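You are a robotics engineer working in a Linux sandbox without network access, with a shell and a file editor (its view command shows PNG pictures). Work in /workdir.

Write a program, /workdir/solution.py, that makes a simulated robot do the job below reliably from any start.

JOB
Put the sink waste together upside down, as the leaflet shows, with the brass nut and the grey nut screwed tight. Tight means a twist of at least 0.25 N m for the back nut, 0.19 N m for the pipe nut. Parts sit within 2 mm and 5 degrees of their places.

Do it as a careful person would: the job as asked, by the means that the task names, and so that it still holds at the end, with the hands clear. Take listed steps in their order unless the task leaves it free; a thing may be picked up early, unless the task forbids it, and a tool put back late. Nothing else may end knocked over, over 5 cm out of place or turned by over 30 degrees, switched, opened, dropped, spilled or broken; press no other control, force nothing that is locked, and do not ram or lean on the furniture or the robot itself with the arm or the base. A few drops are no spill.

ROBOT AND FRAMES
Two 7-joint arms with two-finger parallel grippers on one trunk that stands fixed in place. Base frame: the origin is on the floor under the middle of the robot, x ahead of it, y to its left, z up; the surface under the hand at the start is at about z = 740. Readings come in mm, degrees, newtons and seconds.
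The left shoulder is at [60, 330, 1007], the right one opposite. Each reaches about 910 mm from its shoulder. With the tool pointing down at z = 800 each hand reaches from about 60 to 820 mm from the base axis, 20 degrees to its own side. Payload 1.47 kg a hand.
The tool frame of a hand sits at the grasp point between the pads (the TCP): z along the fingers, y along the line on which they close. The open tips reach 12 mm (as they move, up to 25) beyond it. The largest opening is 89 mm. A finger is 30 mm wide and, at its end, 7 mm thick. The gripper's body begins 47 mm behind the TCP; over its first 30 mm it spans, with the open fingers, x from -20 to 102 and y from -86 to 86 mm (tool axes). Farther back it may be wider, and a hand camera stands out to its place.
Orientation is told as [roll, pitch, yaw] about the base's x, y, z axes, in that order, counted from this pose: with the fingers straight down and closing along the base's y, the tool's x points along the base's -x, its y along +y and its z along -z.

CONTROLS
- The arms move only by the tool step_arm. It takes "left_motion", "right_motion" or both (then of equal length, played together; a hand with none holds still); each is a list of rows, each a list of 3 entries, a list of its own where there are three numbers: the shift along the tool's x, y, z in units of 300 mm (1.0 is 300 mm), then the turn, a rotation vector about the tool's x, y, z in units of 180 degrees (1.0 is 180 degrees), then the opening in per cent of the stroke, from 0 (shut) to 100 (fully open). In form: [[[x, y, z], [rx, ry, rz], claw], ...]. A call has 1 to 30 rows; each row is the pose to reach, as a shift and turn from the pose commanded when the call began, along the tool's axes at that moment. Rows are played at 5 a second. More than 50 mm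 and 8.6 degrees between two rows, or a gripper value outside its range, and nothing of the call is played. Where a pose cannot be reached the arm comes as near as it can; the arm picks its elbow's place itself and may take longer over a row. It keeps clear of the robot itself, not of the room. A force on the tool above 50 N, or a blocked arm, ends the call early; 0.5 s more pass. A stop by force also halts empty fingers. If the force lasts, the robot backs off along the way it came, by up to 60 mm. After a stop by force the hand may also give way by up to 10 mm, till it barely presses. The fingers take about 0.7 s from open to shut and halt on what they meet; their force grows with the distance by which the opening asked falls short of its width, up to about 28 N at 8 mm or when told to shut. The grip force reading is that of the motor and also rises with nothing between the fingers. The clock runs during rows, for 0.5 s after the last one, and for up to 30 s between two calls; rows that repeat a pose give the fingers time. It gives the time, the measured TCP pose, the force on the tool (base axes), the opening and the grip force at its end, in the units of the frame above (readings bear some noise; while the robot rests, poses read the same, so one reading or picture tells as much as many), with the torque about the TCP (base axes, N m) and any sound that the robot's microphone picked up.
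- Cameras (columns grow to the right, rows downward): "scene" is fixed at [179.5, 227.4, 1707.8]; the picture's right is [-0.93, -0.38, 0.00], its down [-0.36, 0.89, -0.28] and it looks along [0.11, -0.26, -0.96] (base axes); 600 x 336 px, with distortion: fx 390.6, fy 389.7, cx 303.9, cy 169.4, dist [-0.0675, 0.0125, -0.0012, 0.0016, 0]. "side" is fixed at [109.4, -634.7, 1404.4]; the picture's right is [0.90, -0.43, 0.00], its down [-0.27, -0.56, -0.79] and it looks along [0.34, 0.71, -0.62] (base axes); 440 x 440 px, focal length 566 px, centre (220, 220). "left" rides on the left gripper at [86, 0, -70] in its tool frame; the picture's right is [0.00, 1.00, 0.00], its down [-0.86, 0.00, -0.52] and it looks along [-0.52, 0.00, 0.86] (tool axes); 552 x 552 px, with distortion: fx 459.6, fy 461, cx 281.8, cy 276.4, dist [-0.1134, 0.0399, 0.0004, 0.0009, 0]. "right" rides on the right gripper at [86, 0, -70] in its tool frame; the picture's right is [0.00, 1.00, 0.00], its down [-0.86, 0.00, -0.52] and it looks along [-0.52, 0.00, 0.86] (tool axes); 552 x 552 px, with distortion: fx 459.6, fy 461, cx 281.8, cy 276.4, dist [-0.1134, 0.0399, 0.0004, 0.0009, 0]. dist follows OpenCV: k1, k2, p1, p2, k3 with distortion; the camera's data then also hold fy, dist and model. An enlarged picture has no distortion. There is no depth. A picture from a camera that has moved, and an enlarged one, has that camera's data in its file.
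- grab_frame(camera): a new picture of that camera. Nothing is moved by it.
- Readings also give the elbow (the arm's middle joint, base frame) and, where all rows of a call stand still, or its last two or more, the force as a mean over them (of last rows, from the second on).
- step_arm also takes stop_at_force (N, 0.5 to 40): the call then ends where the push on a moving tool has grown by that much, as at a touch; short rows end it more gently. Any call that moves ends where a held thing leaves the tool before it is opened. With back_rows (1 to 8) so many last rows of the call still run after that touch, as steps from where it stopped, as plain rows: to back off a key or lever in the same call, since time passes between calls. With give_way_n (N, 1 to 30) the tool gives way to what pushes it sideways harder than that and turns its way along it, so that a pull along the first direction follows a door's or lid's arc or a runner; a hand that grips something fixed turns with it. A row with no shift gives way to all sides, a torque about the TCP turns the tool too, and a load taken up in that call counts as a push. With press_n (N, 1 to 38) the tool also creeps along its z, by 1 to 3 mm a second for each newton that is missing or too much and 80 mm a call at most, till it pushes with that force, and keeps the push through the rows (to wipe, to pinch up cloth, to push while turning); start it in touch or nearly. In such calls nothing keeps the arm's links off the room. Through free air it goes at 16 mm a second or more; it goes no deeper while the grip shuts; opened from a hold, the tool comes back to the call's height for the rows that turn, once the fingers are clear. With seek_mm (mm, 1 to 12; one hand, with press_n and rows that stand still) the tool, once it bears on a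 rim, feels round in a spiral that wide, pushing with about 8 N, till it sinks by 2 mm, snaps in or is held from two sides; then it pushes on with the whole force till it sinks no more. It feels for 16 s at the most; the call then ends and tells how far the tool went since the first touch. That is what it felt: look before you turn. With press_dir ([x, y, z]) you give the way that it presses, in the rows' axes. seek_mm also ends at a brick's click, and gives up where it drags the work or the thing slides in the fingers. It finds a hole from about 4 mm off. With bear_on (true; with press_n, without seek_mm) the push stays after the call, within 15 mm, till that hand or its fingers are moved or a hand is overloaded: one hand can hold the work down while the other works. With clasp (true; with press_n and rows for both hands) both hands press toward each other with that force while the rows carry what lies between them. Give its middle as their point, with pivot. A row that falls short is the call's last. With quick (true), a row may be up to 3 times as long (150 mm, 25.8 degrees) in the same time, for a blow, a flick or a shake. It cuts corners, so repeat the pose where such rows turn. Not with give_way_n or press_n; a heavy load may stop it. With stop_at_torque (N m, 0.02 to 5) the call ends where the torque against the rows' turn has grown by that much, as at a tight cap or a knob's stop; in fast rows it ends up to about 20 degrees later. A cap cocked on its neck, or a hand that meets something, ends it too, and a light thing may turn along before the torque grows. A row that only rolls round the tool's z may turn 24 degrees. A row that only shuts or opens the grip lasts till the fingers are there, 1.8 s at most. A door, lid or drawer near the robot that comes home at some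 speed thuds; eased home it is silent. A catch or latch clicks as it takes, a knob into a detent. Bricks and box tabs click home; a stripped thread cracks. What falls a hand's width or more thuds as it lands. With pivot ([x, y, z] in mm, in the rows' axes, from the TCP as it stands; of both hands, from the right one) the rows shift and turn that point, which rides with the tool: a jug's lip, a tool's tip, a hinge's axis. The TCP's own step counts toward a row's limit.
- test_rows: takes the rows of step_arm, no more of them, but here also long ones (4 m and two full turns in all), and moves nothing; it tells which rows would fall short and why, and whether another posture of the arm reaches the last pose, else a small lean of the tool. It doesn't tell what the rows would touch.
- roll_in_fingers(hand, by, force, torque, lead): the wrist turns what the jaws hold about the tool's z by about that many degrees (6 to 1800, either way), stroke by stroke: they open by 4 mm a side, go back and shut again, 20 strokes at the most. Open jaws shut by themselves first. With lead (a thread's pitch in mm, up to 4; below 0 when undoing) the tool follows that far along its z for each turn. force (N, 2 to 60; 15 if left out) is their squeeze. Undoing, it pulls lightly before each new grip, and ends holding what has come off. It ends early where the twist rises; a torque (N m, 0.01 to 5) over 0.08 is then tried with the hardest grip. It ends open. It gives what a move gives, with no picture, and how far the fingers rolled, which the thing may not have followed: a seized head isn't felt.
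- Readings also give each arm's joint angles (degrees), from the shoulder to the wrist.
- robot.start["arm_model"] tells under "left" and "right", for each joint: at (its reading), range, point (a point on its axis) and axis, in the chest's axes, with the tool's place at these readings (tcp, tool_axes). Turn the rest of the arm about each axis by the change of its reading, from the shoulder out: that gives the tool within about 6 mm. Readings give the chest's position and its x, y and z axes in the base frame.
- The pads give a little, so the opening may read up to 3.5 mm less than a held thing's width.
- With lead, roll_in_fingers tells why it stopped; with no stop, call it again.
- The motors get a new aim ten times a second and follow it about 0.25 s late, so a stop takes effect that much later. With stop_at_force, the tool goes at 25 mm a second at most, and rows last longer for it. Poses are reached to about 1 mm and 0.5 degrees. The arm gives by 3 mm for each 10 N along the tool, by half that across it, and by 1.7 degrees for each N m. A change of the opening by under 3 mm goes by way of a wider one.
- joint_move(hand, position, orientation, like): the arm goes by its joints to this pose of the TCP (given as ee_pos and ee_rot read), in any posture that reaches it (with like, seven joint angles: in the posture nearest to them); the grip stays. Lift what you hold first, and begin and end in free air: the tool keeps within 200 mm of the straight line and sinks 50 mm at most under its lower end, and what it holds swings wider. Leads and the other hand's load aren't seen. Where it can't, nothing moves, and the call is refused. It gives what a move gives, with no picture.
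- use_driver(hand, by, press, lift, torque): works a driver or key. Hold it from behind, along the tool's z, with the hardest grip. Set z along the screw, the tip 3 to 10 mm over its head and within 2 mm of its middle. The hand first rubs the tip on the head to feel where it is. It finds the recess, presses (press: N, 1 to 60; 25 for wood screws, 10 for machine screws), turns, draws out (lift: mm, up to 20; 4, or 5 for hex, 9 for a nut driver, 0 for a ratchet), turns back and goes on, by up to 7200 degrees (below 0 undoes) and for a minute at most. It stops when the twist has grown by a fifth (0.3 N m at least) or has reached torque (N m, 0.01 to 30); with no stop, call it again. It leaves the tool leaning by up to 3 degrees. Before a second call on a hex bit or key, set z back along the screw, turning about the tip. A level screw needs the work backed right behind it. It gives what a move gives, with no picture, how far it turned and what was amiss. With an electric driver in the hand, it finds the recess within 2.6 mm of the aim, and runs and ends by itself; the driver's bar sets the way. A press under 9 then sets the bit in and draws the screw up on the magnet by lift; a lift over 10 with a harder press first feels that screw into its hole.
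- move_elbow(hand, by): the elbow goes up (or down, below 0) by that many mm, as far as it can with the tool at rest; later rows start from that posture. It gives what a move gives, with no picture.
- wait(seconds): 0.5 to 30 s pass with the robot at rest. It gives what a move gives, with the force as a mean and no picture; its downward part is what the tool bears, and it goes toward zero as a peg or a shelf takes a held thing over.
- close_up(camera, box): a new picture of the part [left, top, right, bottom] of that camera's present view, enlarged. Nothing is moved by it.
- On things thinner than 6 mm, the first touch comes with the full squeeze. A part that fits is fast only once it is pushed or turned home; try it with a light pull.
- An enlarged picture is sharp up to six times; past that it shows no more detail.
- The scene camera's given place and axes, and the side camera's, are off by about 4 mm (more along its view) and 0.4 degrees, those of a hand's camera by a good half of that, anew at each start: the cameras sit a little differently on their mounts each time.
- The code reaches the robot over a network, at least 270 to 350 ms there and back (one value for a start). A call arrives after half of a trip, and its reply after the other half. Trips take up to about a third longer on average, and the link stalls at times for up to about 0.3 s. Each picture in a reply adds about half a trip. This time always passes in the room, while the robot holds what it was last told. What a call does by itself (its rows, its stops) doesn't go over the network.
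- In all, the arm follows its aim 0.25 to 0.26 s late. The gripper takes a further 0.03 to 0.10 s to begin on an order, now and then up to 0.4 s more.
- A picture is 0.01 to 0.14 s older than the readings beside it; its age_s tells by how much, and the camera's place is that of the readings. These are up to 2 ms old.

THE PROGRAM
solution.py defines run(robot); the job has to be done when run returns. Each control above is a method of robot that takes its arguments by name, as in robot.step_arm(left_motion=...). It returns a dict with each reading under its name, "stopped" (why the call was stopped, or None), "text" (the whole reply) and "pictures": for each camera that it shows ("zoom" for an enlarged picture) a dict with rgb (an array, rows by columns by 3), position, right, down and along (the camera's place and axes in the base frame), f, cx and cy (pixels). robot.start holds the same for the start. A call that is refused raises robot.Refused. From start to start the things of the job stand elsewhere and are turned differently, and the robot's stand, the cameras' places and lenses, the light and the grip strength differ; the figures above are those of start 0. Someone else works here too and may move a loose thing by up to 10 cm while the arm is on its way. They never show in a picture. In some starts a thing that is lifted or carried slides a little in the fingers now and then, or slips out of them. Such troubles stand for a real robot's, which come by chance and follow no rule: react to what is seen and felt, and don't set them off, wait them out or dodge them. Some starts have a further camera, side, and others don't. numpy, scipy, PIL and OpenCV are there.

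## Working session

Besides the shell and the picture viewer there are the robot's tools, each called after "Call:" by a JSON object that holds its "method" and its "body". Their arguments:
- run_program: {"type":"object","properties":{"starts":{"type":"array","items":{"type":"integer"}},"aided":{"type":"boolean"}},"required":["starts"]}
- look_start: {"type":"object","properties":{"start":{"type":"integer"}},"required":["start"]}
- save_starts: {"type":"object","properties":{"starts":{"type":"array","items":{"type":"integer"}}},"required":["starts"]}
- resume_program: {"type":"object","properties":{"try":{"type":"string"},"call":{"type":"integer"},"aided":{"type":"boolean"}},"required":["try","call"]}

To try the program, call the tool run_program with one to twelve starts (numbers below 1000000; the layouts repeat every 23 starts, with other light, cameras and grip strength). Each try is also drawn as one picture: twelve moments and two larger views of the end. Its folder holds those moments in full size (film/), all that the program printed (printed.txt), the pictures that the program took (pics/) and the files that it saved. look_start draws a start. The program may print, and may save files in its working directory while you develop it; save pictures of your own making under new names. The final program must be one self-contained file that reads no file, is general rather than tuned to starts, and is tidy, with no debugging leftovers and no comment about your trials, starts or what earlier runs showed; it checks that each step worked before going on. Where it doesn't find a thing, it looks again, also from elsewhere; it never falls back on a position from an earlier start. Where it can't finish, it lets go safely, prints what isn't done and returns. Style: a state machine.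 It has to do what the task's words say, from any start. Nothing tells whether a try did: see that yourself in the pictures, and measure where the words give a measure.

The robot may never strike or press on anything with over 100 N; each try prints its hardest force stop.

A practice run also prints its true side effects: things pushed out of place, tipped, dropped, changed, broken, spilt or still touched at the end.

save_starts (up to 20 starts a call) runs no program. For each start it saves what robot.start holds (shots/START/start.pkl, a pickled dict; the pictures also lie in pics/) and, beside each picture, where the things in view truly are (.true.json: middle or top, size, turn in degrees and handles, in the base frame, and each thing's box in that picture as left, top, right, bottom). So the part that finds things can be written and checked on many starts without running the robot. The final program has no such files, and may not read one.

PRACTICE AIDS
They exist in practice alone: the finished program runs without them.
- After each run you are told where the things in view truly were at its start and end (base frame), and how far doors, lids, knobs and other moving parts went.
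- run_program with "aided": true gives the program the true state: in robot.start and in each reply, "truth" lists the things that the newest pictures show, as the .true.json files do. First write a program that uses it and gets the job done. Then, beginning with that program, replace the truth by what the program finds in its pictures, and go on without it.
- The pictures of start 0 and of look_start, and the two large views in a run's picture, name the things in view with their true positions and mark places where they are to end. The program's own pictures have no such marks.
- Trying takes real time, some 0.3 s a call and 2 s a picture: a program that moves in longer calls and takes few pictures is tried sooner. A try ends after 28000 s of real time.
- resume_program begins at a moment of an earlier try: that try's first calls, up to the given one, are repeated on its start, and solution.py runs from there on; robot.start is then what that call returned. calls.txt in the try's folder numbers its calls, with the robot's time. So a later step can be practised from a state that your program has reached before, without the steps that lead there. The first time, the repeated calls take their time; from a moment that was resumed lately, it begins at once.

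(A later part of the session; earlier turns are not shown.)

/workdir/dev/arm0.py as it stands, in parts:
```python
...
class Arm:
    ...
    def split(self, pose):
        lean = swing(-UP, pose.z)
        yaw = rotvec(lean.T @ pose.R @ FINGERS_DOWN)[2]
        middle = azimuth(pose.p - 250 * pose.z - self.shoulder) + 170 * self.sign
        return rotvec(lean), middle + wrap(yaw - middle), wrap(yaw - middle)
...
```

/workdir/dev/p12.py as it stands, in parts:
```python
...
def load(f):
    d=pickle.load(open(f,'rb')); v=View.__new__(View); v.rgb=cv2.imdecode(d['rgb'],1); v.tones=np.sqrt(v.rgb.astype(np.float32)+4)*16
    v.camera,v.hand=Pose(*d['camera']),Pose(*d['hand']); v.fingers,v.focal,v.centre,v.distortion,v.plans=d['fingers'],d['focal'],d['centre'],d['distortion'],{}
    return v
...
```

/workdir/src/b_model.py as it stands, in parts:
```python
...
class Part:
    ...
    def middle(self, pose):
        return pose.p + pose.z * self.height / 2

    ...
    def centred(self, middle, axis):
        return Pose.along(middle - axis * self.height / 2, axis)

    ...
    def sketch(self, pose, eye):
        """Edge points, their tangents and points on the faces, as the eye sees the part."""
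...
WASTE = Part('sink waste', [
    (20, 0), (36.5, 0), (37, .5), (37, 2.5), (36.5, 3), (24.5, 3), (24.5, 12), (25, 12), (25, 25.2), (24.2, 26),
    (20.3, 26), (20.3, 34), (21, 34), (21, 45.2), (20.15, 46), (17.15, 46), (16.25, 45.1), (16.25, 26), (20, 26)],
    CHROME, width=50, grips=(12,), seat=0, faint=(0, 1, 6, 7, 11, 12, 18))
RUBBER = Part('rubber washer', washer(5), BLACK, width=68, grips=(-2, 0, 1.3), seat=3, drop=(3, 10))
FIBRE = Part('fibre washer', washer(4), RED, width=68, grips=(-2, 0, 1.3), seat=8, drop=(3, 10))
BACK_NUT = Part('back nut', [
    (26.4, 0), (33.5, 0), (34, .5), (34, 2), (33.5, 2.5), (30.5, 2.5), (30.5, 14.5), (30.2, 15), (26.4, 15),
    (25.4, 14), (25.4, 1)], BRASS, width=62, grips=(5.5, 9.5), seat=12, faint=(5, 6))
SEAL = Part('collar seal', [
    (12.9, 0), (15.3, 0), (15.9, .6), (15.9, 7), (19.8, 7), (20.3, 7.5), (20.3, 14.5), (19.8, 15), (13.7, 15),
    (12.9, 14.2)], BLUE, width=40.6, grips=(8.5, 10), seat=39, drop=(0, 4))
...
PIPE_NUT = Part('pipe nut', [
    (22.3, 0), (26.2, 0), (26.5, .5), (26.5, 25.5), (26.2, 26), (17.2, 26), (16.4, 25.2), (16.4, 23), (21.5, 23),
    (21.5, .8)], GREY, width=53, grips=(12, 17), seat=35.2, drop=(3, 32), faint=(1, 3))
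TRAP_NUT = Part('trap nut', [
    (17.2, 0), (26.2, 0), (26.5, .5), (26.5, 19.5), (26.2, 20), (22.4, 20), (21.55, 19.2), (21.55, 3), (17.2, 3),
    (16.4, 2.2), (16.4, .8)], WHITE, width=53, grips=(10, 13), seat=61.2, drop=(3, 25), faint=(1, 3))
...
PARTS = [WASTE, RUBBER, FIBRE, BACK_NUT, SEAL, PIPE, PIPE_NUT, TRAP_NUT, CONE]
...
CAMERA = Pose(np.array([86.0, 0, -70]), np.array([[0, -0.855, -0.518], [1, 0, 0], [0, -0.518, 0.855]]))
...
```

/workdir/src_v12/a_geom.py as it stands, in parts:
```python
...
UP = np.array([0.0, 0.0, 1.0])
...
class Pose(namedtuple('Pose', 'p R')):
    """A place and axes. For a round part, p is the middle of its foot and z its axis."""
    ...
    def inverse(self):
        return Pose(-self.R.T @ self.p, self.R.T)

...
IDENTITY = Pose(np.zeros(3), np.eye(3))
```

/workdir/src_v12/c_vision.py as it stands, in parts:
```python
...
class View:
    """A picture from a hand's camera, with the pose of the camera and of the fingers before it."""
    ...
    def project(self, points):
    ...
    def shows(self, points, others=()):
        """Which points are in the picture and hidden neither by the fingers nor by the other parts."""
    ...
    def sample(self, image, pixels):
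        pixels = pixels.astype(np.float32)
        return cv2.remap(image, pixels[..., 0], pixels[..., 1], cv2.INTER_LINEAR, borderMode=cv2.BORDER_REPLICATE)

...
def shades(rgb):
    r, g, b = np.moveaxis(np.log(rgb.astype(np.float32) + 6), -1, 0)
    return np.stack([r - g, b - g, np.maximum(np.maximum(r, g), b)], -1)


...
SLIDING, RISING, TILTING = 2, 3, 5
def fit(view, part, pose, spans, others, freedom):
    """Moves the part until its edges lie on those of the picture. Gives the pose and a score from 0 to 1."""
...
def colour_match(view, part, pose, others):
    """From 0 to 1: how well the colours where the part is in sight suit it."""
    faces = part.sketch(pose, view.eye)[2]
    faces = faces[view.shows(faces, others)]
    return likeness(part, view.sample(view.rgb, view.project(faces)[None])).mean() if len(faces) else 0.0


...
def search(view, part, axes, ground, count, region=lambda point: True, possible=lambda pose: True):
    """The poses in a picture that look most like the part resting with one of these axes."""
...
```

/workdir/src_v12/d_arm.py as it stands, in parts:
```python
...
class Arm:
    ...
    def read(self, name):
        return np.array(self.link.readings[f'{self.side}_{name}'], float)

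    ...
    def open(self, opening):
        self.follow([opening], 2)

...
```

View /workdir/runs/049_start212/film.png

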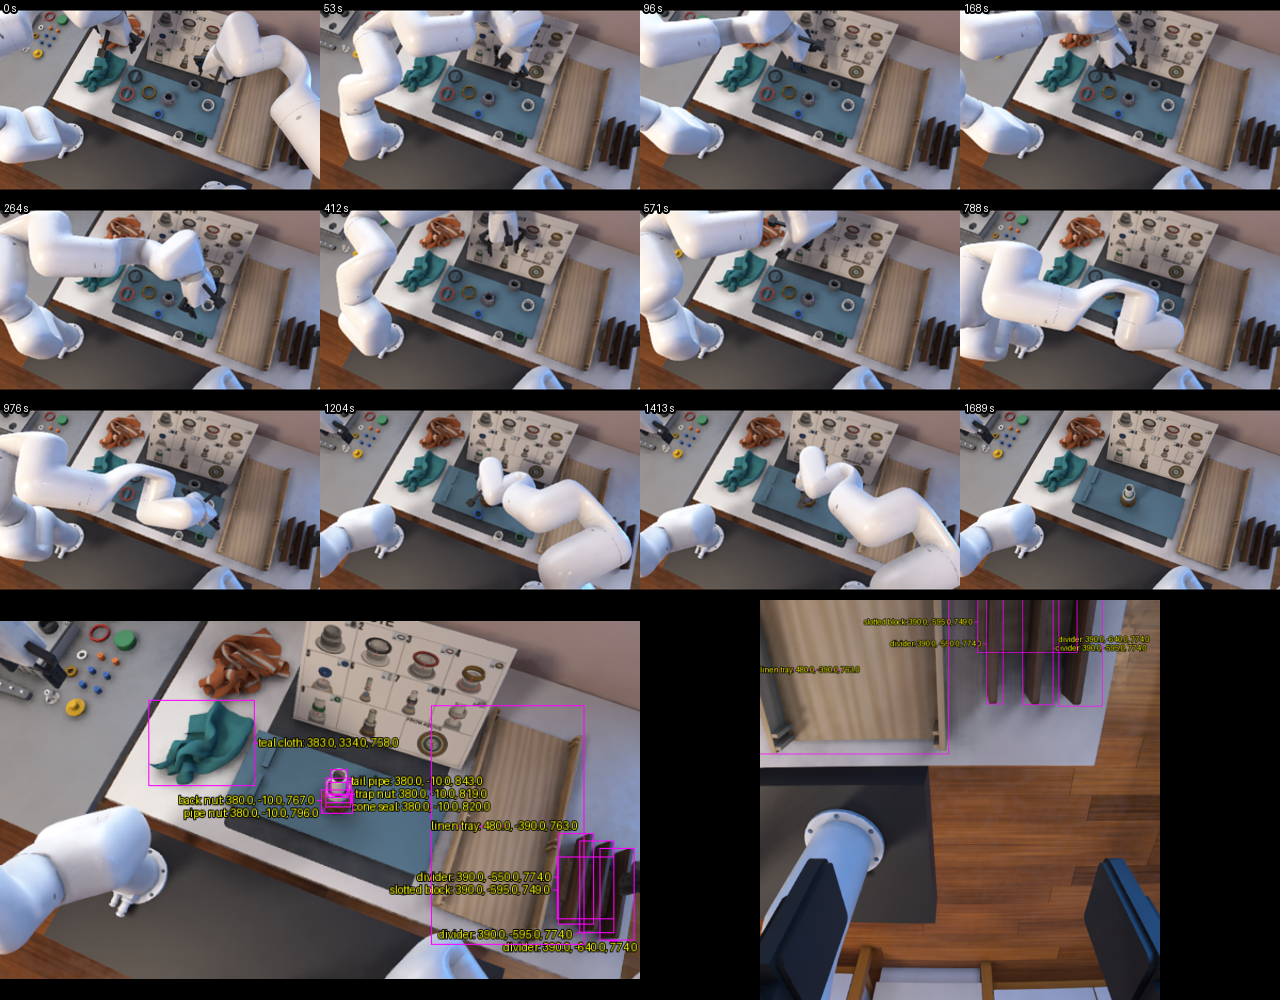

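```bash
cd /workdir && cat runs/049_start212/pics/053_left.json; echo; cat runs/049_start212/pics/058_zoom.json; echo; cat dev/mont.py | head -20; python - <<'E'
import cv2,numpy as np,glob
fs=sorted(glob.glob('runs/049_start212/pics/*.png'),key=lambda f:int(f.split('/')[-1].split('_')[0]))
fs=[f for f in fs if 53<=int(f.split('/')[-1].split('_')[0])][:35]
ims=[]
for f in fs:
    im=cv2.resize(cv2.imread(f),(220,220)); cv2.putText(im,f.split('/')[-1][:-4],(3,14),0,0.5,(0,255,255),1); ims.append(im)
cv2.imwrite('view/m212.png',np.vstack([np.hstack(ims[i:i+7]) for i in range(0,35,7)]))
E
```

```text
{"position": [310.8, 160.3, 1078.9], "right": [-0.8665, 0.4992, 0.0022], "down": [0.4992, 0.8665, 0.0032], "along": [-0.0003, 0.0039, -1.0], "f": 459.6, "cx": 281.8, "cy": 276.4, "fy": 461.0, "dist": [-0.1134, 0.0399, 0.0004, 0.0009, 0], "model": "radial", "age_s": 0.116}
{"position": [310.8, 160.3, 1078.8], "right": [-0.8664, 0.4994, 0.0024], "down": [0.4994, 0.8664, 0.0035], "along": [-0.0003, 0.0042, -1.0], "f": 1940.5, "cx": 873.4, "cy": -153.2, "age_s": 0.14}
import sys,pickle,numpy as np,cv2
from PIL import Image
cam=sys.argv[1]; starts=list(map(int,sys.argv[3:])); cols=int(sys.argv[2])
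ims=[]
for s in starts:
    st=pickle.load(open(f'shots/{s}/start.pkl','rb'))
    if cam not in st['pictures']: continue
    im=st['pictures'][cam]['rgb'].copy()
    cv2.putText(im,str(s),(5,20),0,0.7,(255,255,0),2)
    ims.append(im)
h=max(i.shape[0] for i in ims); w=max(i.shape[1] for i in ims)
rows=(len(ims)+cols-1)//cols
M=np.zeros((rows*h,cols*w,3),np.uint8)
for k,i in enumerate(ims): M[k//cols*h:k//cols*h+i.shape[0],k%cols*w:k%cols*w+i.shape[1]]=i
Image.fromarray(M).save('view/m.png')
```

View /workdir/view/m212.png

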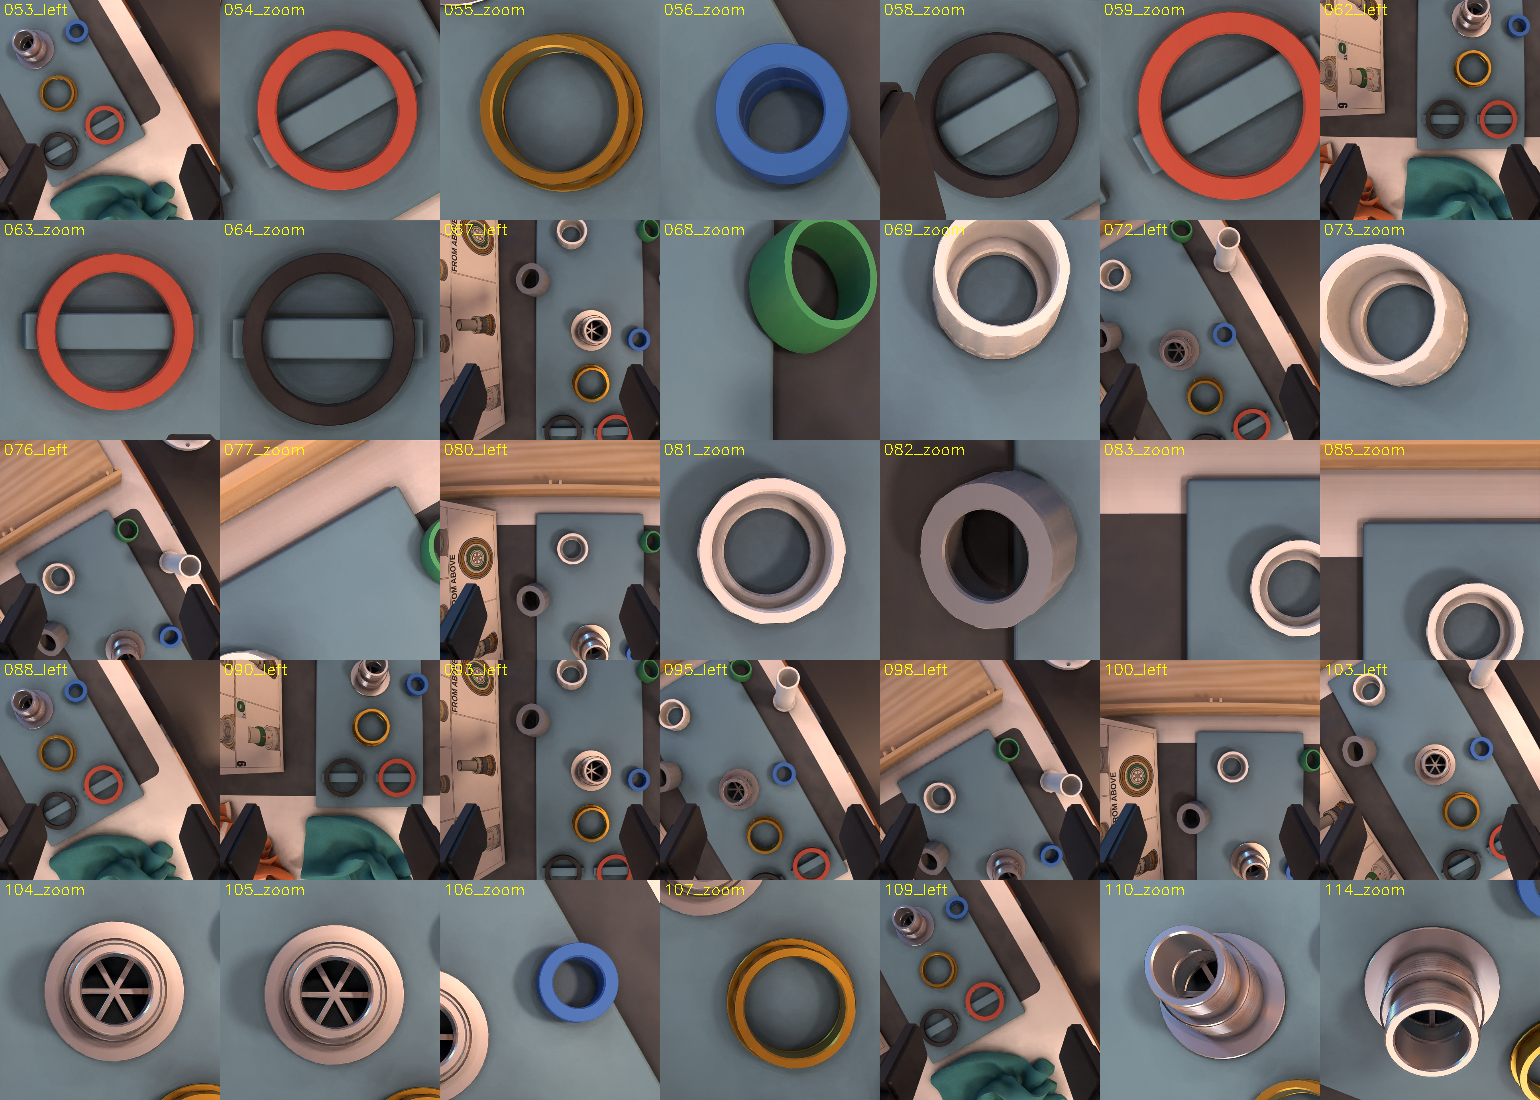

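```bash
cd /workdir && export OMP_NUM_THREADS=1 && cat > dev/rp.py <<'E'
import glob,json,sys
exec(''.join(open(f).read() for f in sorted(glob.glob('/workdir/src/*.py'))))
BY={p.name:p for p in PARTS}
def pic(f):
    d=json.load(open(f[:-4]+'.json')); d['rgb']=cv2.imread(f)[:,:,::-1].copy(); return d
def loadpic(f,gap=89):
    d=pic(f)
    cam=Pose(np.array(d['position'],float),Rotation.from_matrix(np.c_[d['right'],d['down'],d['along']]).as_matrix())
    return View(d,cam@CAMERA.inverse(),gap,IDENTITY)
E
cat > dev/p13.py <<'E'
exec(open('dev/rp.py').read())
D='runs/049_start212/pics/'
for f,part,mid in [('058_zoom',RUBBER,(430,175,758)),('064_zoom',RUBBER,(430,175,758)),('054_zoom',FIBRE,(335,175,758)),('055_zoom',BACK_NUT,(380,85,755)),('056_zoom',SEAL,(296,6,755)),('081_zoom',TRAP_NUT,(416,-185,758)),('082_zoom',PIPE_NUT,(484,-97,760)),('104_zoom',WASTE,(380,-10,771)),('110_zoom',WASTE,(380,-10,771))]+[(f'{n:03d}_zoom',WASTE,(380,-10,771)) for n in (7,11,15,19,22,25,30,32,36,40,42,45)]:
    v=loadpic(D+f+'.png'); p=part.centred(np.array(mid,float),UP)
    p,s=fit(v,part,p,(6,4,2.5,2,1.5,1),(),TILTING)
    faces=part.sketch(p,v.eye)[2]; sh=shades(v.sample(v.rgb,v.project(faces)[None]))[0]
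    print(f,part.name,round(s,2),round(float(colour_match(v,part,p,())),2),np.median(sh,0).round(2),part.colour[0],(np.median(sh,0)-part.colour[0]).round(2))
E
python dev/p13.py
```

```text
058_zoom rubber washer 0.83 0.08 [ 0.17 -0.03  4.19] [-0.04  0.12  4.05] [ 0.21 -0.15  0.14]
064_zoom rubber washer 0.79 0.06 [ 0.19 -0.04  4.09] [-0.04  0.12  4.05] [ 0.23 -0.16  0.04]
054_zoom fibre washer 0.82 0.27 [ 0.91 -0.28  5.32] [ 0.69 -0.13  5.1 ] [ 0.22 -0.15  0.22]
055_zoom back nut 0.81 0.41 [ 0.44 -1.02  4.97] [ 0.22 -0.8   4.7 ] [ 0.22 -0.22  0.27]
056_zoom collar seal 0.8 0.45 [-0.39  0.45  5.15] [-0.6  0.6  5. ] [ 0.21 -0.15  0.15]
081_zoom trap nut 0.82 0.2 [ 0.15 -0.07  5.18] [-0.04  0.07  5.15] [ 0.19 -0.14  0.03]
082_zoom pipe nut 0.84 0.27 [0.12 0.01 4.94] [-0.08  0.15  4.75] [ 0.2  -0.14  0.19]
104_zoom sink waste 0.77 0.22 [ 0.2  -0.08  5.23] [-0.02  0.09  4.8 ] [ 0.22 -0.17  0.43]
110_zoom sink waste 0.77 0.52 [0.14 0.02 4.94] [-0.02  0.09  4.8 ] [ 0.16 -0.07  0.14]
007_zoom sink waste 0.79 0.81 [0.04 0.08 4.65] [-0.02  0.09  4.8 ] [ 0.06 -0.01 -0.15]
011_zoom sink waste 0.76 0.76 [0.02 0.08 4.79] [-0.02  0.09  4.8 ] [ 0.04 -0.01 -0.01]
015_zoom sink waste 0.74 0.83 [0.08 0.03 4.92] [-0.02  0.09  4.8 ] [ 0.1  -0.06  0.12]
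019_zoom sink waste 0.77 0.78 [0.02 0.07 4.74] [-0.02  0.09  4.8 ] [ 0.04 -0.02 -0.06]
022_zoom sink waste 0.81 0.66 [0.03 0.07 4.58] [-0.02  0.09  4.8 ] [ 0.05 -0.02 -0.22]
025_zoom sink waste 0.81 0.65 [0.02 0.06 4.53] [-0.02  0.09  4.8 ] [ 0.04 -0.03 -0.27]
030_zoom sink waste 0.8 0.45 [ 0.16 -0.01  4.88] [-0.02  0.09  4.8 ] [ 0.18 -0.1   0.08]
032_zoom sink waste 0.81 0.45 [ 0.14 -0.01  4.74] [-0.02  0.09  4.8 ] [ 0.16 -0.1  -0.06]
036_zoom sink waste 0.75 0.19 [ 0.21 -0.09  5.21] [-0.02  0.09  4.8 ] [ 0.23 -0.18  0.41]
040_zoom sink waste 0.76 0.38 [ 0.13 -0.02  4.69] [-0.02  0.09  4.8 ] [ 0.15 -0.11 -0.11]
042_zoom sink waste 0.81 0.4 [ 0.15 -0.02  5.04] [-0.02  0.09  4.8 ] [ 0.17 -0.11  0.24]
045_zoom sink waste 0.77 0.49 [ 0.15 -0.01  4.94] [-0.02  0.09  4.8 ] [ 0.17 -0.1   0.14]
```

```bash
cd /workdir && cat dev/dbg.py; ls -d runs/*/ | wc -l; ls runs/*/v001.pkl | sed 's/_start.*//' | uniq -c; head -60 runs/043*/printed.txt 2>/dev/null | head -70 | cut -c1-160; nproc
```

```text
# ---- debug layer
import time as _time, pickle as _pickle
np.set_printoptions(precision=1,suppress=True,linewidth=220)
_call=Link.call
_D={'n':0,'truth':{},'views':0,'depth':0}
CAP=1700
class _Cap(BaseException): pass
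def _brief(s):
    import re
    s=re.sub(r'stopped in row (\d+) \(\w+ hand\): ',r'STOP\1 ',s); s=re.sub('; the commanded pose.*','',s)
    return s.replace('the torque grew by the amount asked','TORQUE').replace('the force on the tool changed by as much as was asked','TOUCH')
def call(self,control,**kw):
    if self.readings['t']>CAP: raise _Cap()
    try: st=_call(self,control,**kw)
    except Trouble:
        print('REFUSED',control,{k:np.round(v) if k!='hand' else v for k,v in kw.items() if 'motion' not in k}); raise
    r=self.readings
    h=kw.get('hand') or ('left' if 'left_motion' in kw else 'right' if 'right_motion' in kw else None)
    if h is None: return st
    n=len(kw.get(h+'_motion',[]))
    print(f"      {h[0]} {control[:5]}{n} t{r['t']}",r[h+'_ee_pos'],r[h+'_ee_rot'],'F',r.get(h+'_mean force',r[h+'_contact_force']),'T',r[h+'_wrist_torque'],'g',r[h+'_finger_gap'],r[h+'_grasp_force'],'q',[int(q) for q in r[h+'_joint angles']],_brief(r['stopped'] or ''),[l for l in r['text'].split('\n') if not l.startswith(('left_','right_','chest','t:','stopped')) and 'joints allow' not in l and 'stops so far' not in l] or '',' '.join(f'{k[-6:]}={v:.2f}' for k,v in kw.items() if k in ('press_n','seek_mm','stop_at_torque','stop_at_force')),flush=True)
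    return st
Link.call=call
_look=Arm.look
def look(self,*a,**k):
    v=_look(self,*a,**k); _D['views']+=1; v.number=_D['views']
    try: _pickle.dump(dict(rgb=cv2.imencode('.png',v.rgb)[1],camera=tuple(v.camera),hand=tuple(v.hand),fingers=v.fingers,focal=v.focal,centre=v.centre,distortion=v.distortion,truth=dict(_D['truth'])),open(f'v{v.number:03d}.pkl','wb'))
    except Exception as e: print('no save',e)
    return v
Arm.look=look
def _wrapfit(name):
    f=globals()[name]
    def g(view,part,*a,**k):
        _D['depth']+=1; s=f(view,part,*a,**k); _D['depth']-=1
        if _D['depth']==0 and k.get('rounds')!=1:
            t=_D['truth'].get(part.name); m=part.middle(s.pose) if s.pose else None
            print(f"    SEE v{getattr(view,'number',0)} {part.name} {s.score:.2f}",m,s.pose and 'tilt %.1f'%angle_between(s.pose.z,UP),('err %s tilt %s'%(m-t['centre'],t.get('tilt'))) if t and s.pose else '',flush=True)
            try: _pickle.dump((part.name,s.pose and tuple(s.pose),[(p.name,tuple(q)) for p,q in (a[1] if len(a)>1 else [])],[tuple(q) for q in (a[0] if isinstance(a[0],list) else [a[0]])]),open(f"v{view.number:03d}.fit",'ab'))
            except Exception as e: pass
        return s
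    globals()[name]=g
_wrapfit('refine'); _wrapfit('best_of')
def _wrapstate(name):
    f=getattr(Job,name)
    def g(self,*a,**k):
        print(f"STATE {name} {self.part and self.part.name} t{self.link.readings['t']} cpu{_time.process_time():.0f}",flush=True); return f(self,*a,**k)
    setattr(Job,name,g)
for _n in 'clear_view find_waste calibrate find_leaflet survey find_part approach grasp align insert check set_down find_stack reach_nut screw tighten check_nut shake_down shift_stack make_room check_top finish recover give_up turn_over'.split():
    if hasattr(Job,_n): _wrapstate(_n)
_sm=solve_mount
def solve_mount(s):
    r=_sm(s); print('    MOUNT',len(s),r[0].p,rotvec(r[0].R)*10,r[1],'miss %.2f'%r[2]); return r
class _Spy:
    def __init__(self,robot): self.r=robot
    def __getattr__(self,n):
        f=getattr(self.r,n)
        if n not in ('grab_frame','close_up'): return f
        def g(**k):
            r=f(**k); _D['truth']={t['name']:t for t in r.get('truth',[])}; return r
        return g
def _setup(job): pass
#EXP
def run(robot):
    job=Job(_Spy(robot)); _setup(job)
    try: job.run()
    except _Cap: print('TIME CAP')
    print(' '*2500); print('END t',job.link.readings['t'],'stack',len(job.room.stack),'tight',len(job.tight))

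227
      2 runs/025
     12 runs/026
     12 runs/027
      2 runs/032
     12 runs/033
     12 runs/034
     12 runs/035
     12 runs/036
     12 runs/037
     12 runs/038
      6 runs/039
     12 runs/040
      4 runs/042
      6 runs/043
      6 runs/044
      8 runs/045
      6 runs/047
      6 runs/048
==> runs/043_start141/printed.txt <==
STATE clear_view None t0.0 cpu1
      l joint0 t3.2 [299.8, 519.6, 1079.8] [-0.1, 0.1, 180.0] F [0.5, -0.6, -0.3] T [0.01, 0.03, -0.02] g 88.9 0.0 q [-37, -33, 0, 128, 0, 84, -37]   
STATE find_waste None t3.2 cpu1
      r joint0 t5.5 [501.4, -17.5, 965.6] [-0.1, 30.9, -30.1] F [-0.6, 0.5, 0.6] T [-0.02, 0.01, -0.03] g 88.9 0.1 q [22, 28, 2, 81, 23, 89, -129]   
    SEE v2 sink waste 0.71 [ 581.9 -109.   774.7] tilt 0.0 err [1.9 1.  3.7] tilt 0
STATE calibrate None t5.5 cpu1
      r step_6 t9.1 [535.5, -146.9, 898.1] [0.1, -0.1, -19.8] F [-0.3, -1.4, 0.3] T [0.01, 0.02, 0.01] g 88.9 0.1 q [23, 11, -3, 114, 0, 53, -139]   
    SEE v3 sink waste 0.75 [ 579.7 -108.1  775.1] tilt 0.0 err [-0.3  1.9  4.1] tilt 0
      r step_3 t11.3 [536.3, -146.4, 914.2] [0.1, -0.1, -19.9] F [-0.15, -0.16, 0.25] T [-0.03, -0.01, -0.01] g 88.9 0.1 q [23, 10, -2, 112, 0, 56, -139]   
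      r joint0 t13.4 [634.0, -8.0, 961.6] [-0.1, -0.2, -65.3] F [0.0, -0.2, -0.9] T [-0.03, 0.01, -0.02] g 88.9 0.0 q [29, 40, 0, 59, 0, 79, -85]   
    SEE v4 sink waste 0.76 [ 581.1 -108.4  774.7] tilt 0.0 err [1.1 1.6 3.7] tilt 0
      r joint0 t16.4 [569.1, -143.4, 919.3] [-0.2, 31.1, -110.2] F [0.5, 0.3, -0.2] T [-0.01, -0.02, -0.02] g 88.9 0.0 q [14, 7, -1, 122, 42, 40, -87]   
      r step_3 t17.8 [568.7, -143.0, 909.7] [-0.2, 31.0, -110.0] F [-0.1, 0.1, 0.2] T [0.02, 0.02, -0.01] g 88.9 0.0 q [14, 8, 0, 122, 43, 39, -89]   
    SEE v5 sink waste 0.72 [ 580.9 -111.1  774.6] tilt 0.0 err [ 0.9 -1.1  3.6] tilt 0
      r step_3 t20.1 [569.0, -143.7, 919.4] [-0.2, 31.0, -110.1] F [-0.26, 0.15, 0.04] T [-0.01, -0.01, -0.04] g 88.9 0.1 q [14, 7, -1, 122, 42, 40, -87]   
      r joint0 t22.8 [628.7, -87.5, 936.6] [0.0, 1.2, -155.0] F [-0.5, 0.3, 0.1] T [-0.05, -0.02, 0.0] g 88.9 0.0 q [24, 29, -1, 82, 0, 67, -2]   
    SEE v6 sink waste 0.78 [ 581.3 -110.5  774.7] tilt 0.0 err [ 1.3 -0.5  3.7] tilt 0
      r step_7 t25.9 [592.8, -166.6, 896.4] [0.2, 0.1, 160.1] F [-0.2, 0.7, -0.5] T [-0.05, 0.01, -0.03] g 88.9 0.1 q [25, 20, -9, 102, 3, 57, 34]   
    SEE v7 sink waste 0.75 [ 580.4 -111.   774.8] tilt 0.0 err [ 0.4 -1.   3.8] tilt 0
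      r step_3 t28.1 [594.4, -166.5, 913.7] [0.2, 0.1, 160.2] F [-0.26, -0.2, -0.17] T [0.01, -0.05, -0.02] g 88.9 0.1 q [25, 19, -9, 100, 3, 60, 34]   
      r joint0 t30.1 [693.1, -134.2, 961.6] [-0.1, 0.1, 114.8] F [0.1, -0.8, 0.1] T [0.04, 0.03, -0.01] g 88.9 0.0 q [17, 42, 0, 57, 0, 80, 82]   
    SEE v8 sink waste 0.74 [ 579.2 -111.1  775. ] tilt 0.0 err [-0.8 -1.1  4. ] tilt 0
    MOUNT 6 [-0.7 -0.9  3.7] [ 1.1 -0.4  0.9] [ 580.1 -109.6  771.3] miss 0.07
STATE calibrate None t30.1 cpu4
      r joint0 t34.3 [299.3, -519.5, 1079.8] [0.0, 0.0, -179.9] F [0.2, 0.4, 0.0] T [-0.01, -0.02, -0.05] g 88.9 0.2 q [-37, -33, 0, 128, 0, 84, -37]   
      l joint0 t37.9 [540.9, -134.5, 909.2] [-0.1, 0.2, 4.9] F [0.2, -0.6, -0.4] T [0.04, 0.0, 0.01] g 88.9 0.0 q [42, 44, 1, 62, -1, 73, -130]   
      l step_4 t40.3 [554.9, -162.4, 893.8] [-0.1, 0.2, 4.8] F [0.6, 0.1, 0.4] T [-0.02, 0.04, -0.01] g 88.9 0.0 q [43, 55, 2, 45, -1, 79, -129]   
    SEE v9 sink waste 0.73 [ 577.1 -112.4  773.7] tilt 0.0 err [-2.9 -2.4  2.7] tilt 0
      l step_9 t43.7 [469.9, -134.1, 958.4] [-0.2, 0.2, 65.1] F [0.9, 0.9, -0.5] T [0.02, 0.01, 0.01] g 88.9 0.0 q [53, 30, -6, 77, 3, 72, -68]   
    SEE v10 sink waste 0.71 [ 580.1 -113.5  774.1] tilt 0.0 err [ 0.1 -3.5  3.1] tilt 0
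      l joint0 t46.4 [567.7, -75.2, 916.1] [0.2, 31.1, 110.1] F [0.0, 0.1, 1.1] T [-0.02, 0.01, 0.04] g 88.9 0.1 q [35, 22, 0, 104, 35, 30, -61]   
      l step_3 t47.8 [568.0, -75.1, 906.5] [0.2, 31.0, 110.1] F [0.0, -0.6, -0.1] T [0.01, 0.0, -0.01] g 88.9 0.1 q [35, 23, 0, 105, 35, 29, -62]   
    SEE v11 sink waste 0.69 [ 582.  -110.5  775.2] tilt 0.0 err [ 2.  -0.5  4.2] tilt 0
      l step_3 t50.1 [567.6, -74.7, 915.6] [0.1, 31.0, 110.0] F [-0.1, 0.18, 0.1] T [0.0, -0.01, -0.01] g 88.9 0.0 q [35, 22, 0, 105, 34, 30, -61]   
      l joint0 t53.7 [594.9, -157.2, 913.5] [0.0, 15.1, -160.0] F [0.0, 0.2, 0.8] T [0.0, 0.01, 0.0] g 88.9 0.1 q [47, 54, -1, 46, -13, 73, 69]   
      l step_3 t55.1 [595.3, -157.2, 896.5] [-0.1, 15.0, -160.0] F [-0.2, -0.3, -0.1] T [-0.03, -0.02, -0.02] g 88.9 0.0 q [47, 55, -1, 48, -13, 71, 70]   
    SEE v12 sink waste 0.68 [ 581.  -108.2  774.1] tilt 0.0 err [1.  1.8 3.1] tilt 0
      l step_3 t57.3 [595.7, -157.2, 912.4] [0.0, 15.1, -160.0] F [0.11, 0.35, 0.16] T [0.01, -0.04, 0.01] g 88.9 0.0 q [47, 55, -1, 45, -13, 73, 69]   
      l joint0 t59.9 [527.9, -8.7, 957.3] [-0.1, -0.1, -115.1] F [0.1, -0.3, -0.3] T [0.01, -0.02, 0.01] g 88.9 0.1 q [36, 21, 0, 90, 0, 68, 100]   
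    SEE v13 sink waste 0.68 [ 579.9 -106.4  773.5] tilt 0.0 err [-0.1  3.6  2.5] tilt 0
    MOUNT 5 [-2.2  1.7  2.9] [-0.9 -2.   2.7] [ 580.1 -110.3  770.6] miss 0.07
STATE find_leaflet None t59.9 cpu5
      l joint0 t65.9 [570.8, -165.3, 959.8] [0.0, -21.8, 15.0] F [0.7, 0.1, -0.8] T [0.0, 0.01, 0.0] g 88.9 0.1 q [49, 44, 0, 57, -21, 69, -108]   
      l step_5 t68.2 [570.6, -56.3, 960.3] [-0.1, -22.0, 15.1] F [0.1, 0.0, -0.1] T [0.02, -0.02, -0.03] g 88.9 0.0 q [42, 24, 0, 89, -22, 55, -110]   
STATE survey None t68.2 cpu6
      l joint0 t71.1 [541.5, 77.4, 973.7] [-0.1, 31.0, 29.8] F [-0.2, -0.6, 0.9] T [0.0, -0.02, 0.02] g 88.9 0.0 q [15, 31, 2, 73, 21, 95, -133]   
    SEE v17 fibre washer 0.78 [534.6  74.6 758.4] tilt 1.4 err [-0.4 -0.4  0.4] tilt 0
    SEE v18 collar seal 0.75 [472.8 -38.5 752.7] tilt 24.6 err [-0.2 -0.5 -0.3] tilt 25
    SEE v19 rubber washer 0.78 [629.9  74.5 758. ] tilt 0.5 err [-0.1 -0.5 -0. ] tilt 0
    SEE v20 pipe nut 0.82 [ 467.  -140.5  759.5] tilt 12.7 err [-0.   0.5  1.5] tilt 13
      l step_9 t83.0 [650.0, 95.4, 972.8] [-0.1, 31.0, 90.0] F [0.4, 0.1, -0.4] T [-0.03, 0.01, 0.0] g 88.9 0.1 q [15, 26, -3, 85, 35, 65, -92]   
    SEE v22 back nut 0.78 [624.9 -13.3 756.2] tilt 1.9 err [-0.1 -0.3  1.2] tilt 0
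    SEE v23 trap nut 0.70 [ 669.6 -110.4  760.1] tilt 0.8 err [-0.4  0.6  2.1] tilt 0
      l step_7 t90.8 [649.0, -76.4, 973.7] [-0.2, 31.0, 89.9] F [-0.6, -0.8, 0.1] T [0.0, 0.04, 0.01] g 88.9 0.1 q [28, 39, -1, 66, 32, 62, -75]   
      l step_3 t92.3 [650.1, -74.4, 973.5] [-0.2, 31.0, 89.9] F [0.08, 0.17, 0.2] T [0.02, 0.0, 0.01] g 88.9 0.1 q [27, 39, -1, 66, 32, 62, -76]   
    SEE v25 tail pipe 0.46 [ 760.2 -211.1  789.8] tilt 6.4 err [269.2  87.9  -5.2] tilt 0
      l step_6 t99.0 [528.7, -77.8, 972.9] [-0.1, 30.9, 60.0] F [0.5, 0.1, -1.9] T [-0.05, 0.02, 0.02] g 88.9 0.1 q [28, 28, 2, 81, 31, 71, -99]   
      l step_7 t105.5 [510.6, -241.8, 971.4] [0.3, 31.1, 90.0] F [-0.8, -0.3, 0.0] T [-0.01, 0.06, 0.02] g 88.9 0.1 q [46, 36, 0, 74, 27, 49, -58]   
      l step_3 t107.0 [509.6, -243.5, 973.1] [0.3, 31.1, 90.1] F [0.28, 0.05, 0.11] T [0.02, 0.02, 0.03] g 88.9 0.1 q [46, 36, 0, 74, 27, 49, -57]   
    SEE v28 cone seal 0.88 [ 694.2 -302.4  752.5] tilt 13.3 err [-0.8 -0.4  0.5] tilt 14

==> runs/043_start143/printed.txt <==
STATE clear_view None t0.0 cpu1
      l joint0 t3.3 [299.5, 519.8, 1079.9] [-0.1, -0.1, -180.0] F [-0.1, -0.3, 0.3] T [-0.01, -0.01, 0.02] g 88.9 0.1 q [-37, -33, 0, 128, 0, 84, -37]   
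STATE find_waste None t3.3 cpu1
      r joint0 t5.5 [469.7, -36.7, 965.2] [-0.2, 31.1, -90.1] F [-0.2, -1.0, -0.5] T [0.01, -0.01, 0.01] g 89.2 0.1 q [30, -1, -4, 125, 38, 48, -87]   
    SEE v2 sink waste 0.75 [381.3 -11.3 771.3] tilt 0.0 err [ 1.3 -1.3  0.3] tilt 0
STATE calibrate None t5.5 cpu1
      r step_11 t10.3 [336.4, -48.5, 891.8] [-0.1, -0.2, -20.1] F [0.5, -0.6, -0.1] T [0.02, -0.02, 0.02] g 89.2 0.1 q [38, -8, 7, 139, 1, 49, -115]   
2
```

```bash
cd /workdir && export OMP_NUM_THREADS=1 && cat > dev/p14.py <<'E'
import pickle,re,collections
exec(open('dev/rp.py').read())
def load(f):
    d=pickle.load(open(f,'rb')); v=View.__new__(View); v.rgb=cv2.imdecode(d['rgb'],1); v.cast=np.zeros(3)
    v.camera,v.hand=Pose(*d['camera']),Pose(*d['hand']); v.fingers,v.focal,v.centre,v.distortion,v.plans=d['fingers'],d['focal'],d['centre'],d['distortion'],{}
    return v
dirs={}
for f in sorted(glob.glob('runs/*/v030.pkl')): dirs.setdefault(int(re.search(r'start(\d+)',f)[1]),f[:-8])
def one(item):
    start,D=item; out=[]; state=side=None; B={}
    for l in open(D+'printed.txt'):
        if l.startswith('STATE'): state=l.split()[1]
        m=re.match(r'\s+([lr]) (joint|step)',l)
        if m: side=m[1]
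        m=re.match(r'\s+SEE v(\d+) (.*?) (\d\.\d\d) \[(.*?)\]',l)
        if m:
            k=(int(m[1]),m[2],state,side)
            if float(m[3])>max(B.get(k,(0,))[0],0.3): B[k]=(float(m[3]),np.array(m[4].split(),float))
    for (n,name,state,side),(s,mid) in B.items():
        try: v=load(D+f'v{n:03d}.pkl'); fh=open(D+f'v{n:03d}.fit','rb')
        except FileNotFoundError: continue
        while True:
            try: nm,pose,others,_=pickle.load(fh)
            except EOFError: break
            if nm==name and pose and np.abs(BY[nm].middle(Pose(*pose))-mid).max()<0.06:
                part=BY[nm]; pose=Pose(*pose); others=[(BY[a],Pose(*b)) for a,b in others]
                v.tones=np.sqrt(v.rgb.astype(np.float32)+4)*16
                e=fit(v,part,pose,(1,),others,SLIDING)[1]
                faces=part.sketch(pose,v.eye)[2]; faces=faces[v.shows(faces,others)]
                if len(faces): out.append(dict(start=start,n=n,name=name,state=state,side=side,score=s,edge=e,rgb=v.sample(v.rgb,v.project(faces)[None])[0],others=bool(others)))
                break
    return out
from multiprocessing import Pool
with Pool(2) as P: R=sum(P.map(one,list(dirs.items())),[])
pickle.dump(R,open('dev/faces.pkl','wb')); print(len(dirs),len(R))
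E
time python dev/p14.py
cat > dev/p15.py <<'E'
import pickle,collections
exec(open('dev/rp.py').read())
R=pickle.load(open('dev/faces.pkl','rb'))
def sh(rgb):
    r,g,b=np.log(rgb.astype(np.float32)+6).T; return np.c_[r-g,b-g,np.maximum(np.maximum(r,g),b)]
W=collections.defaultdict(list)
for r in R:
    r['sh']=sh(r['rgb'])
    if r['state']=='calibrate': W[r['start'],r['side']].append(np.median(r['sh'],0))
C={k:(np.mean(v,0)-WASTE.colour[0])*[1,1,0] for k,v in W.items()}
A=np.array(list(C.values())); print('casts',len(A),A.mean(0).round(3),A.std(0).round(3),A.min(0).round(2),A.max(0).round(2),np.corrcoef(A[:,0],A[:,1])[0,1])
def lk(part,s): return (1/(1+((((s-part.colour[0])/part.colour[1])**2).sum(-1)/2)**2)).mean()
for part in PARTS:
    S=[r for r in R if r['name']==part.name and r['edge']>0.62 and (r['start'],r['side']) in C]
    M=np.array([np.median(r['sh'],0)-part.colour[0] for r in S]); K=np.array([C[r['start'],r['side']] for r in S])
    slope=[np.polyfit(K[:,i],M[:,i],1).round(2) for i in (0,1)]
    a=[lk(part,r['sh']) for r in S]; b=[lk(part,r['sh']-k) for r,k in zip(S,K)]
    print(f'{part.name:14}',len(S),'sd',M.std(0).round(3),'->',(M-K).std(0)[:2].round(3),'mean',(M-K).mean(0).round(2),'fit',*slope,'| match',np.percentile(a,[0,1,5,50]).round(2),'->',np.percentile(b,[0,1,5,50]).round(2))
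E
python dev/p15.py
```

```text
112 8033
casts 224 [0.01  0.009 0.   ] [0.029 0.029 0.   ] [-0.07 -0.07 -0.  ] [ 0.11  0.07 -0.  ] -0.6780649302554194
sink waste     2169 sd [0.041 0.042 0.201] -> [0.028 0.03 ] mean [-0.    0.   -0.05] fit [ 1.01 -0.  ] [1.01 0.  ] | match [0.45 0.55 0.63 0.77] -> [0.51 0.59 0.66 0.79]
rubber washer  505 sd [0.038 0.038 0.208] -> [0.021 0.022] mean [ 0.01 -0.03  0.  ] fit [1.14 0.01] [ 1.07 -0.03] | match [0.31 0.41 0.5  0.73] -> [0.41 0.49 0.59 0.76]
fibre washer   525 sd [0.037 0.037 0.199] -> [0.019 0.021] mean [ 0.    0.   -0.02] fit [1.11 0.  ] [ 1.11 -0.  ] | match [0.62 0.66 0.72 0.9 ] -> [0.62 0.68 0.76 0.91]
back nut       973 sd [0.05  0.092 0.261] -> [0.041 0.088] mean [ 0.02 -0.09 -0.02] fit [1.03 0.02] [ 0.91 -0.09] | match [0.37 0.44 0.53 0.74] -> [0.38 0.44 0.54 0.74]
collar seal    617 sd [0.063 0.037 0.234] -> [0.052 0.024] mean [-0.01 -0.01  0.13] fit [ 1.21 -0.02] [ 0.95 -0.01] | match [0.3  0.48 0.67 0.88] -> [0.32 0.47 0.71 0.89]
tail pipe      924 sd [0.048 0.054 0.293] -> [0.033 0.044] mean [ 0.01 -0.04 -0.  ] fit [1.09 0.01] [ 1.01 -0.04] | match [0.32 0.47 0.55 0.79] -> [0.42 0.51 0.61 0.81]
pipe nut       533 sd [0.043 0.041 0.211] -> [0.028 0.028] mean [ 0.   -0.04  0.09] fit [ 1.1 -0. ] [ 0.97 -0.03] | match [0.19 0.21 0.57 0.82] -> [0.18 0.19 0.59 0.83]
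trap nut       500 sd [0.043 0.046 0.228] -> [0.027 0.04 ] mean [-0.   -0.01 -0.08] fit [ 1.1  -0.01] [ 0.79 -0.  ] | match [0.45 0.49 0.55 0.83] -> [0.45 0.54 0.58 0.86]
cone seal      547 sd [0.069 0.063 0.25 ] -> [0.055 0.056] mean [-0.02 -0.03 -0.  ] fit [ 1.32 -0.02] [ 1.01 -0.03] | match [0.48 0.54 0.6  0.77] -> [0.49 0.55 0.61 0.78]
real	1m58.841s
user	2m37.265s
sys	0m19.910s
```

```bash
cd /workdir && export OMP_NUM_THREADS=1 && python - <<'E'
import cv2,numpy as np,glob
fs=sorted(glob.glob('runs/049_start212/pics/*.png'),key=lambda f:int(f.split('/')[-1].split('_')[0]))
print(len(fs))
sel=fs[:6]+fs[6:-42][::14]+fs[-42:]
sel=sel[:70]
ims=[]
for f in sel:
    im=cv2.resize(cv2.imread(f),(150,150),interpolation=cv2.INTER_AREA); cv2.putText(im,f.split('/')[-1][:-4],(3,12),0,0.4,(0,255,255),1); ims.append(im)
ims+=[ims[0]*0]*(70-len(ims))
cv2.imwrite('view/m212b.png',np.vstack([np.hstack(ims[i:i+10]) for i in range(0,70,10)]))
E
```

```text
347
```

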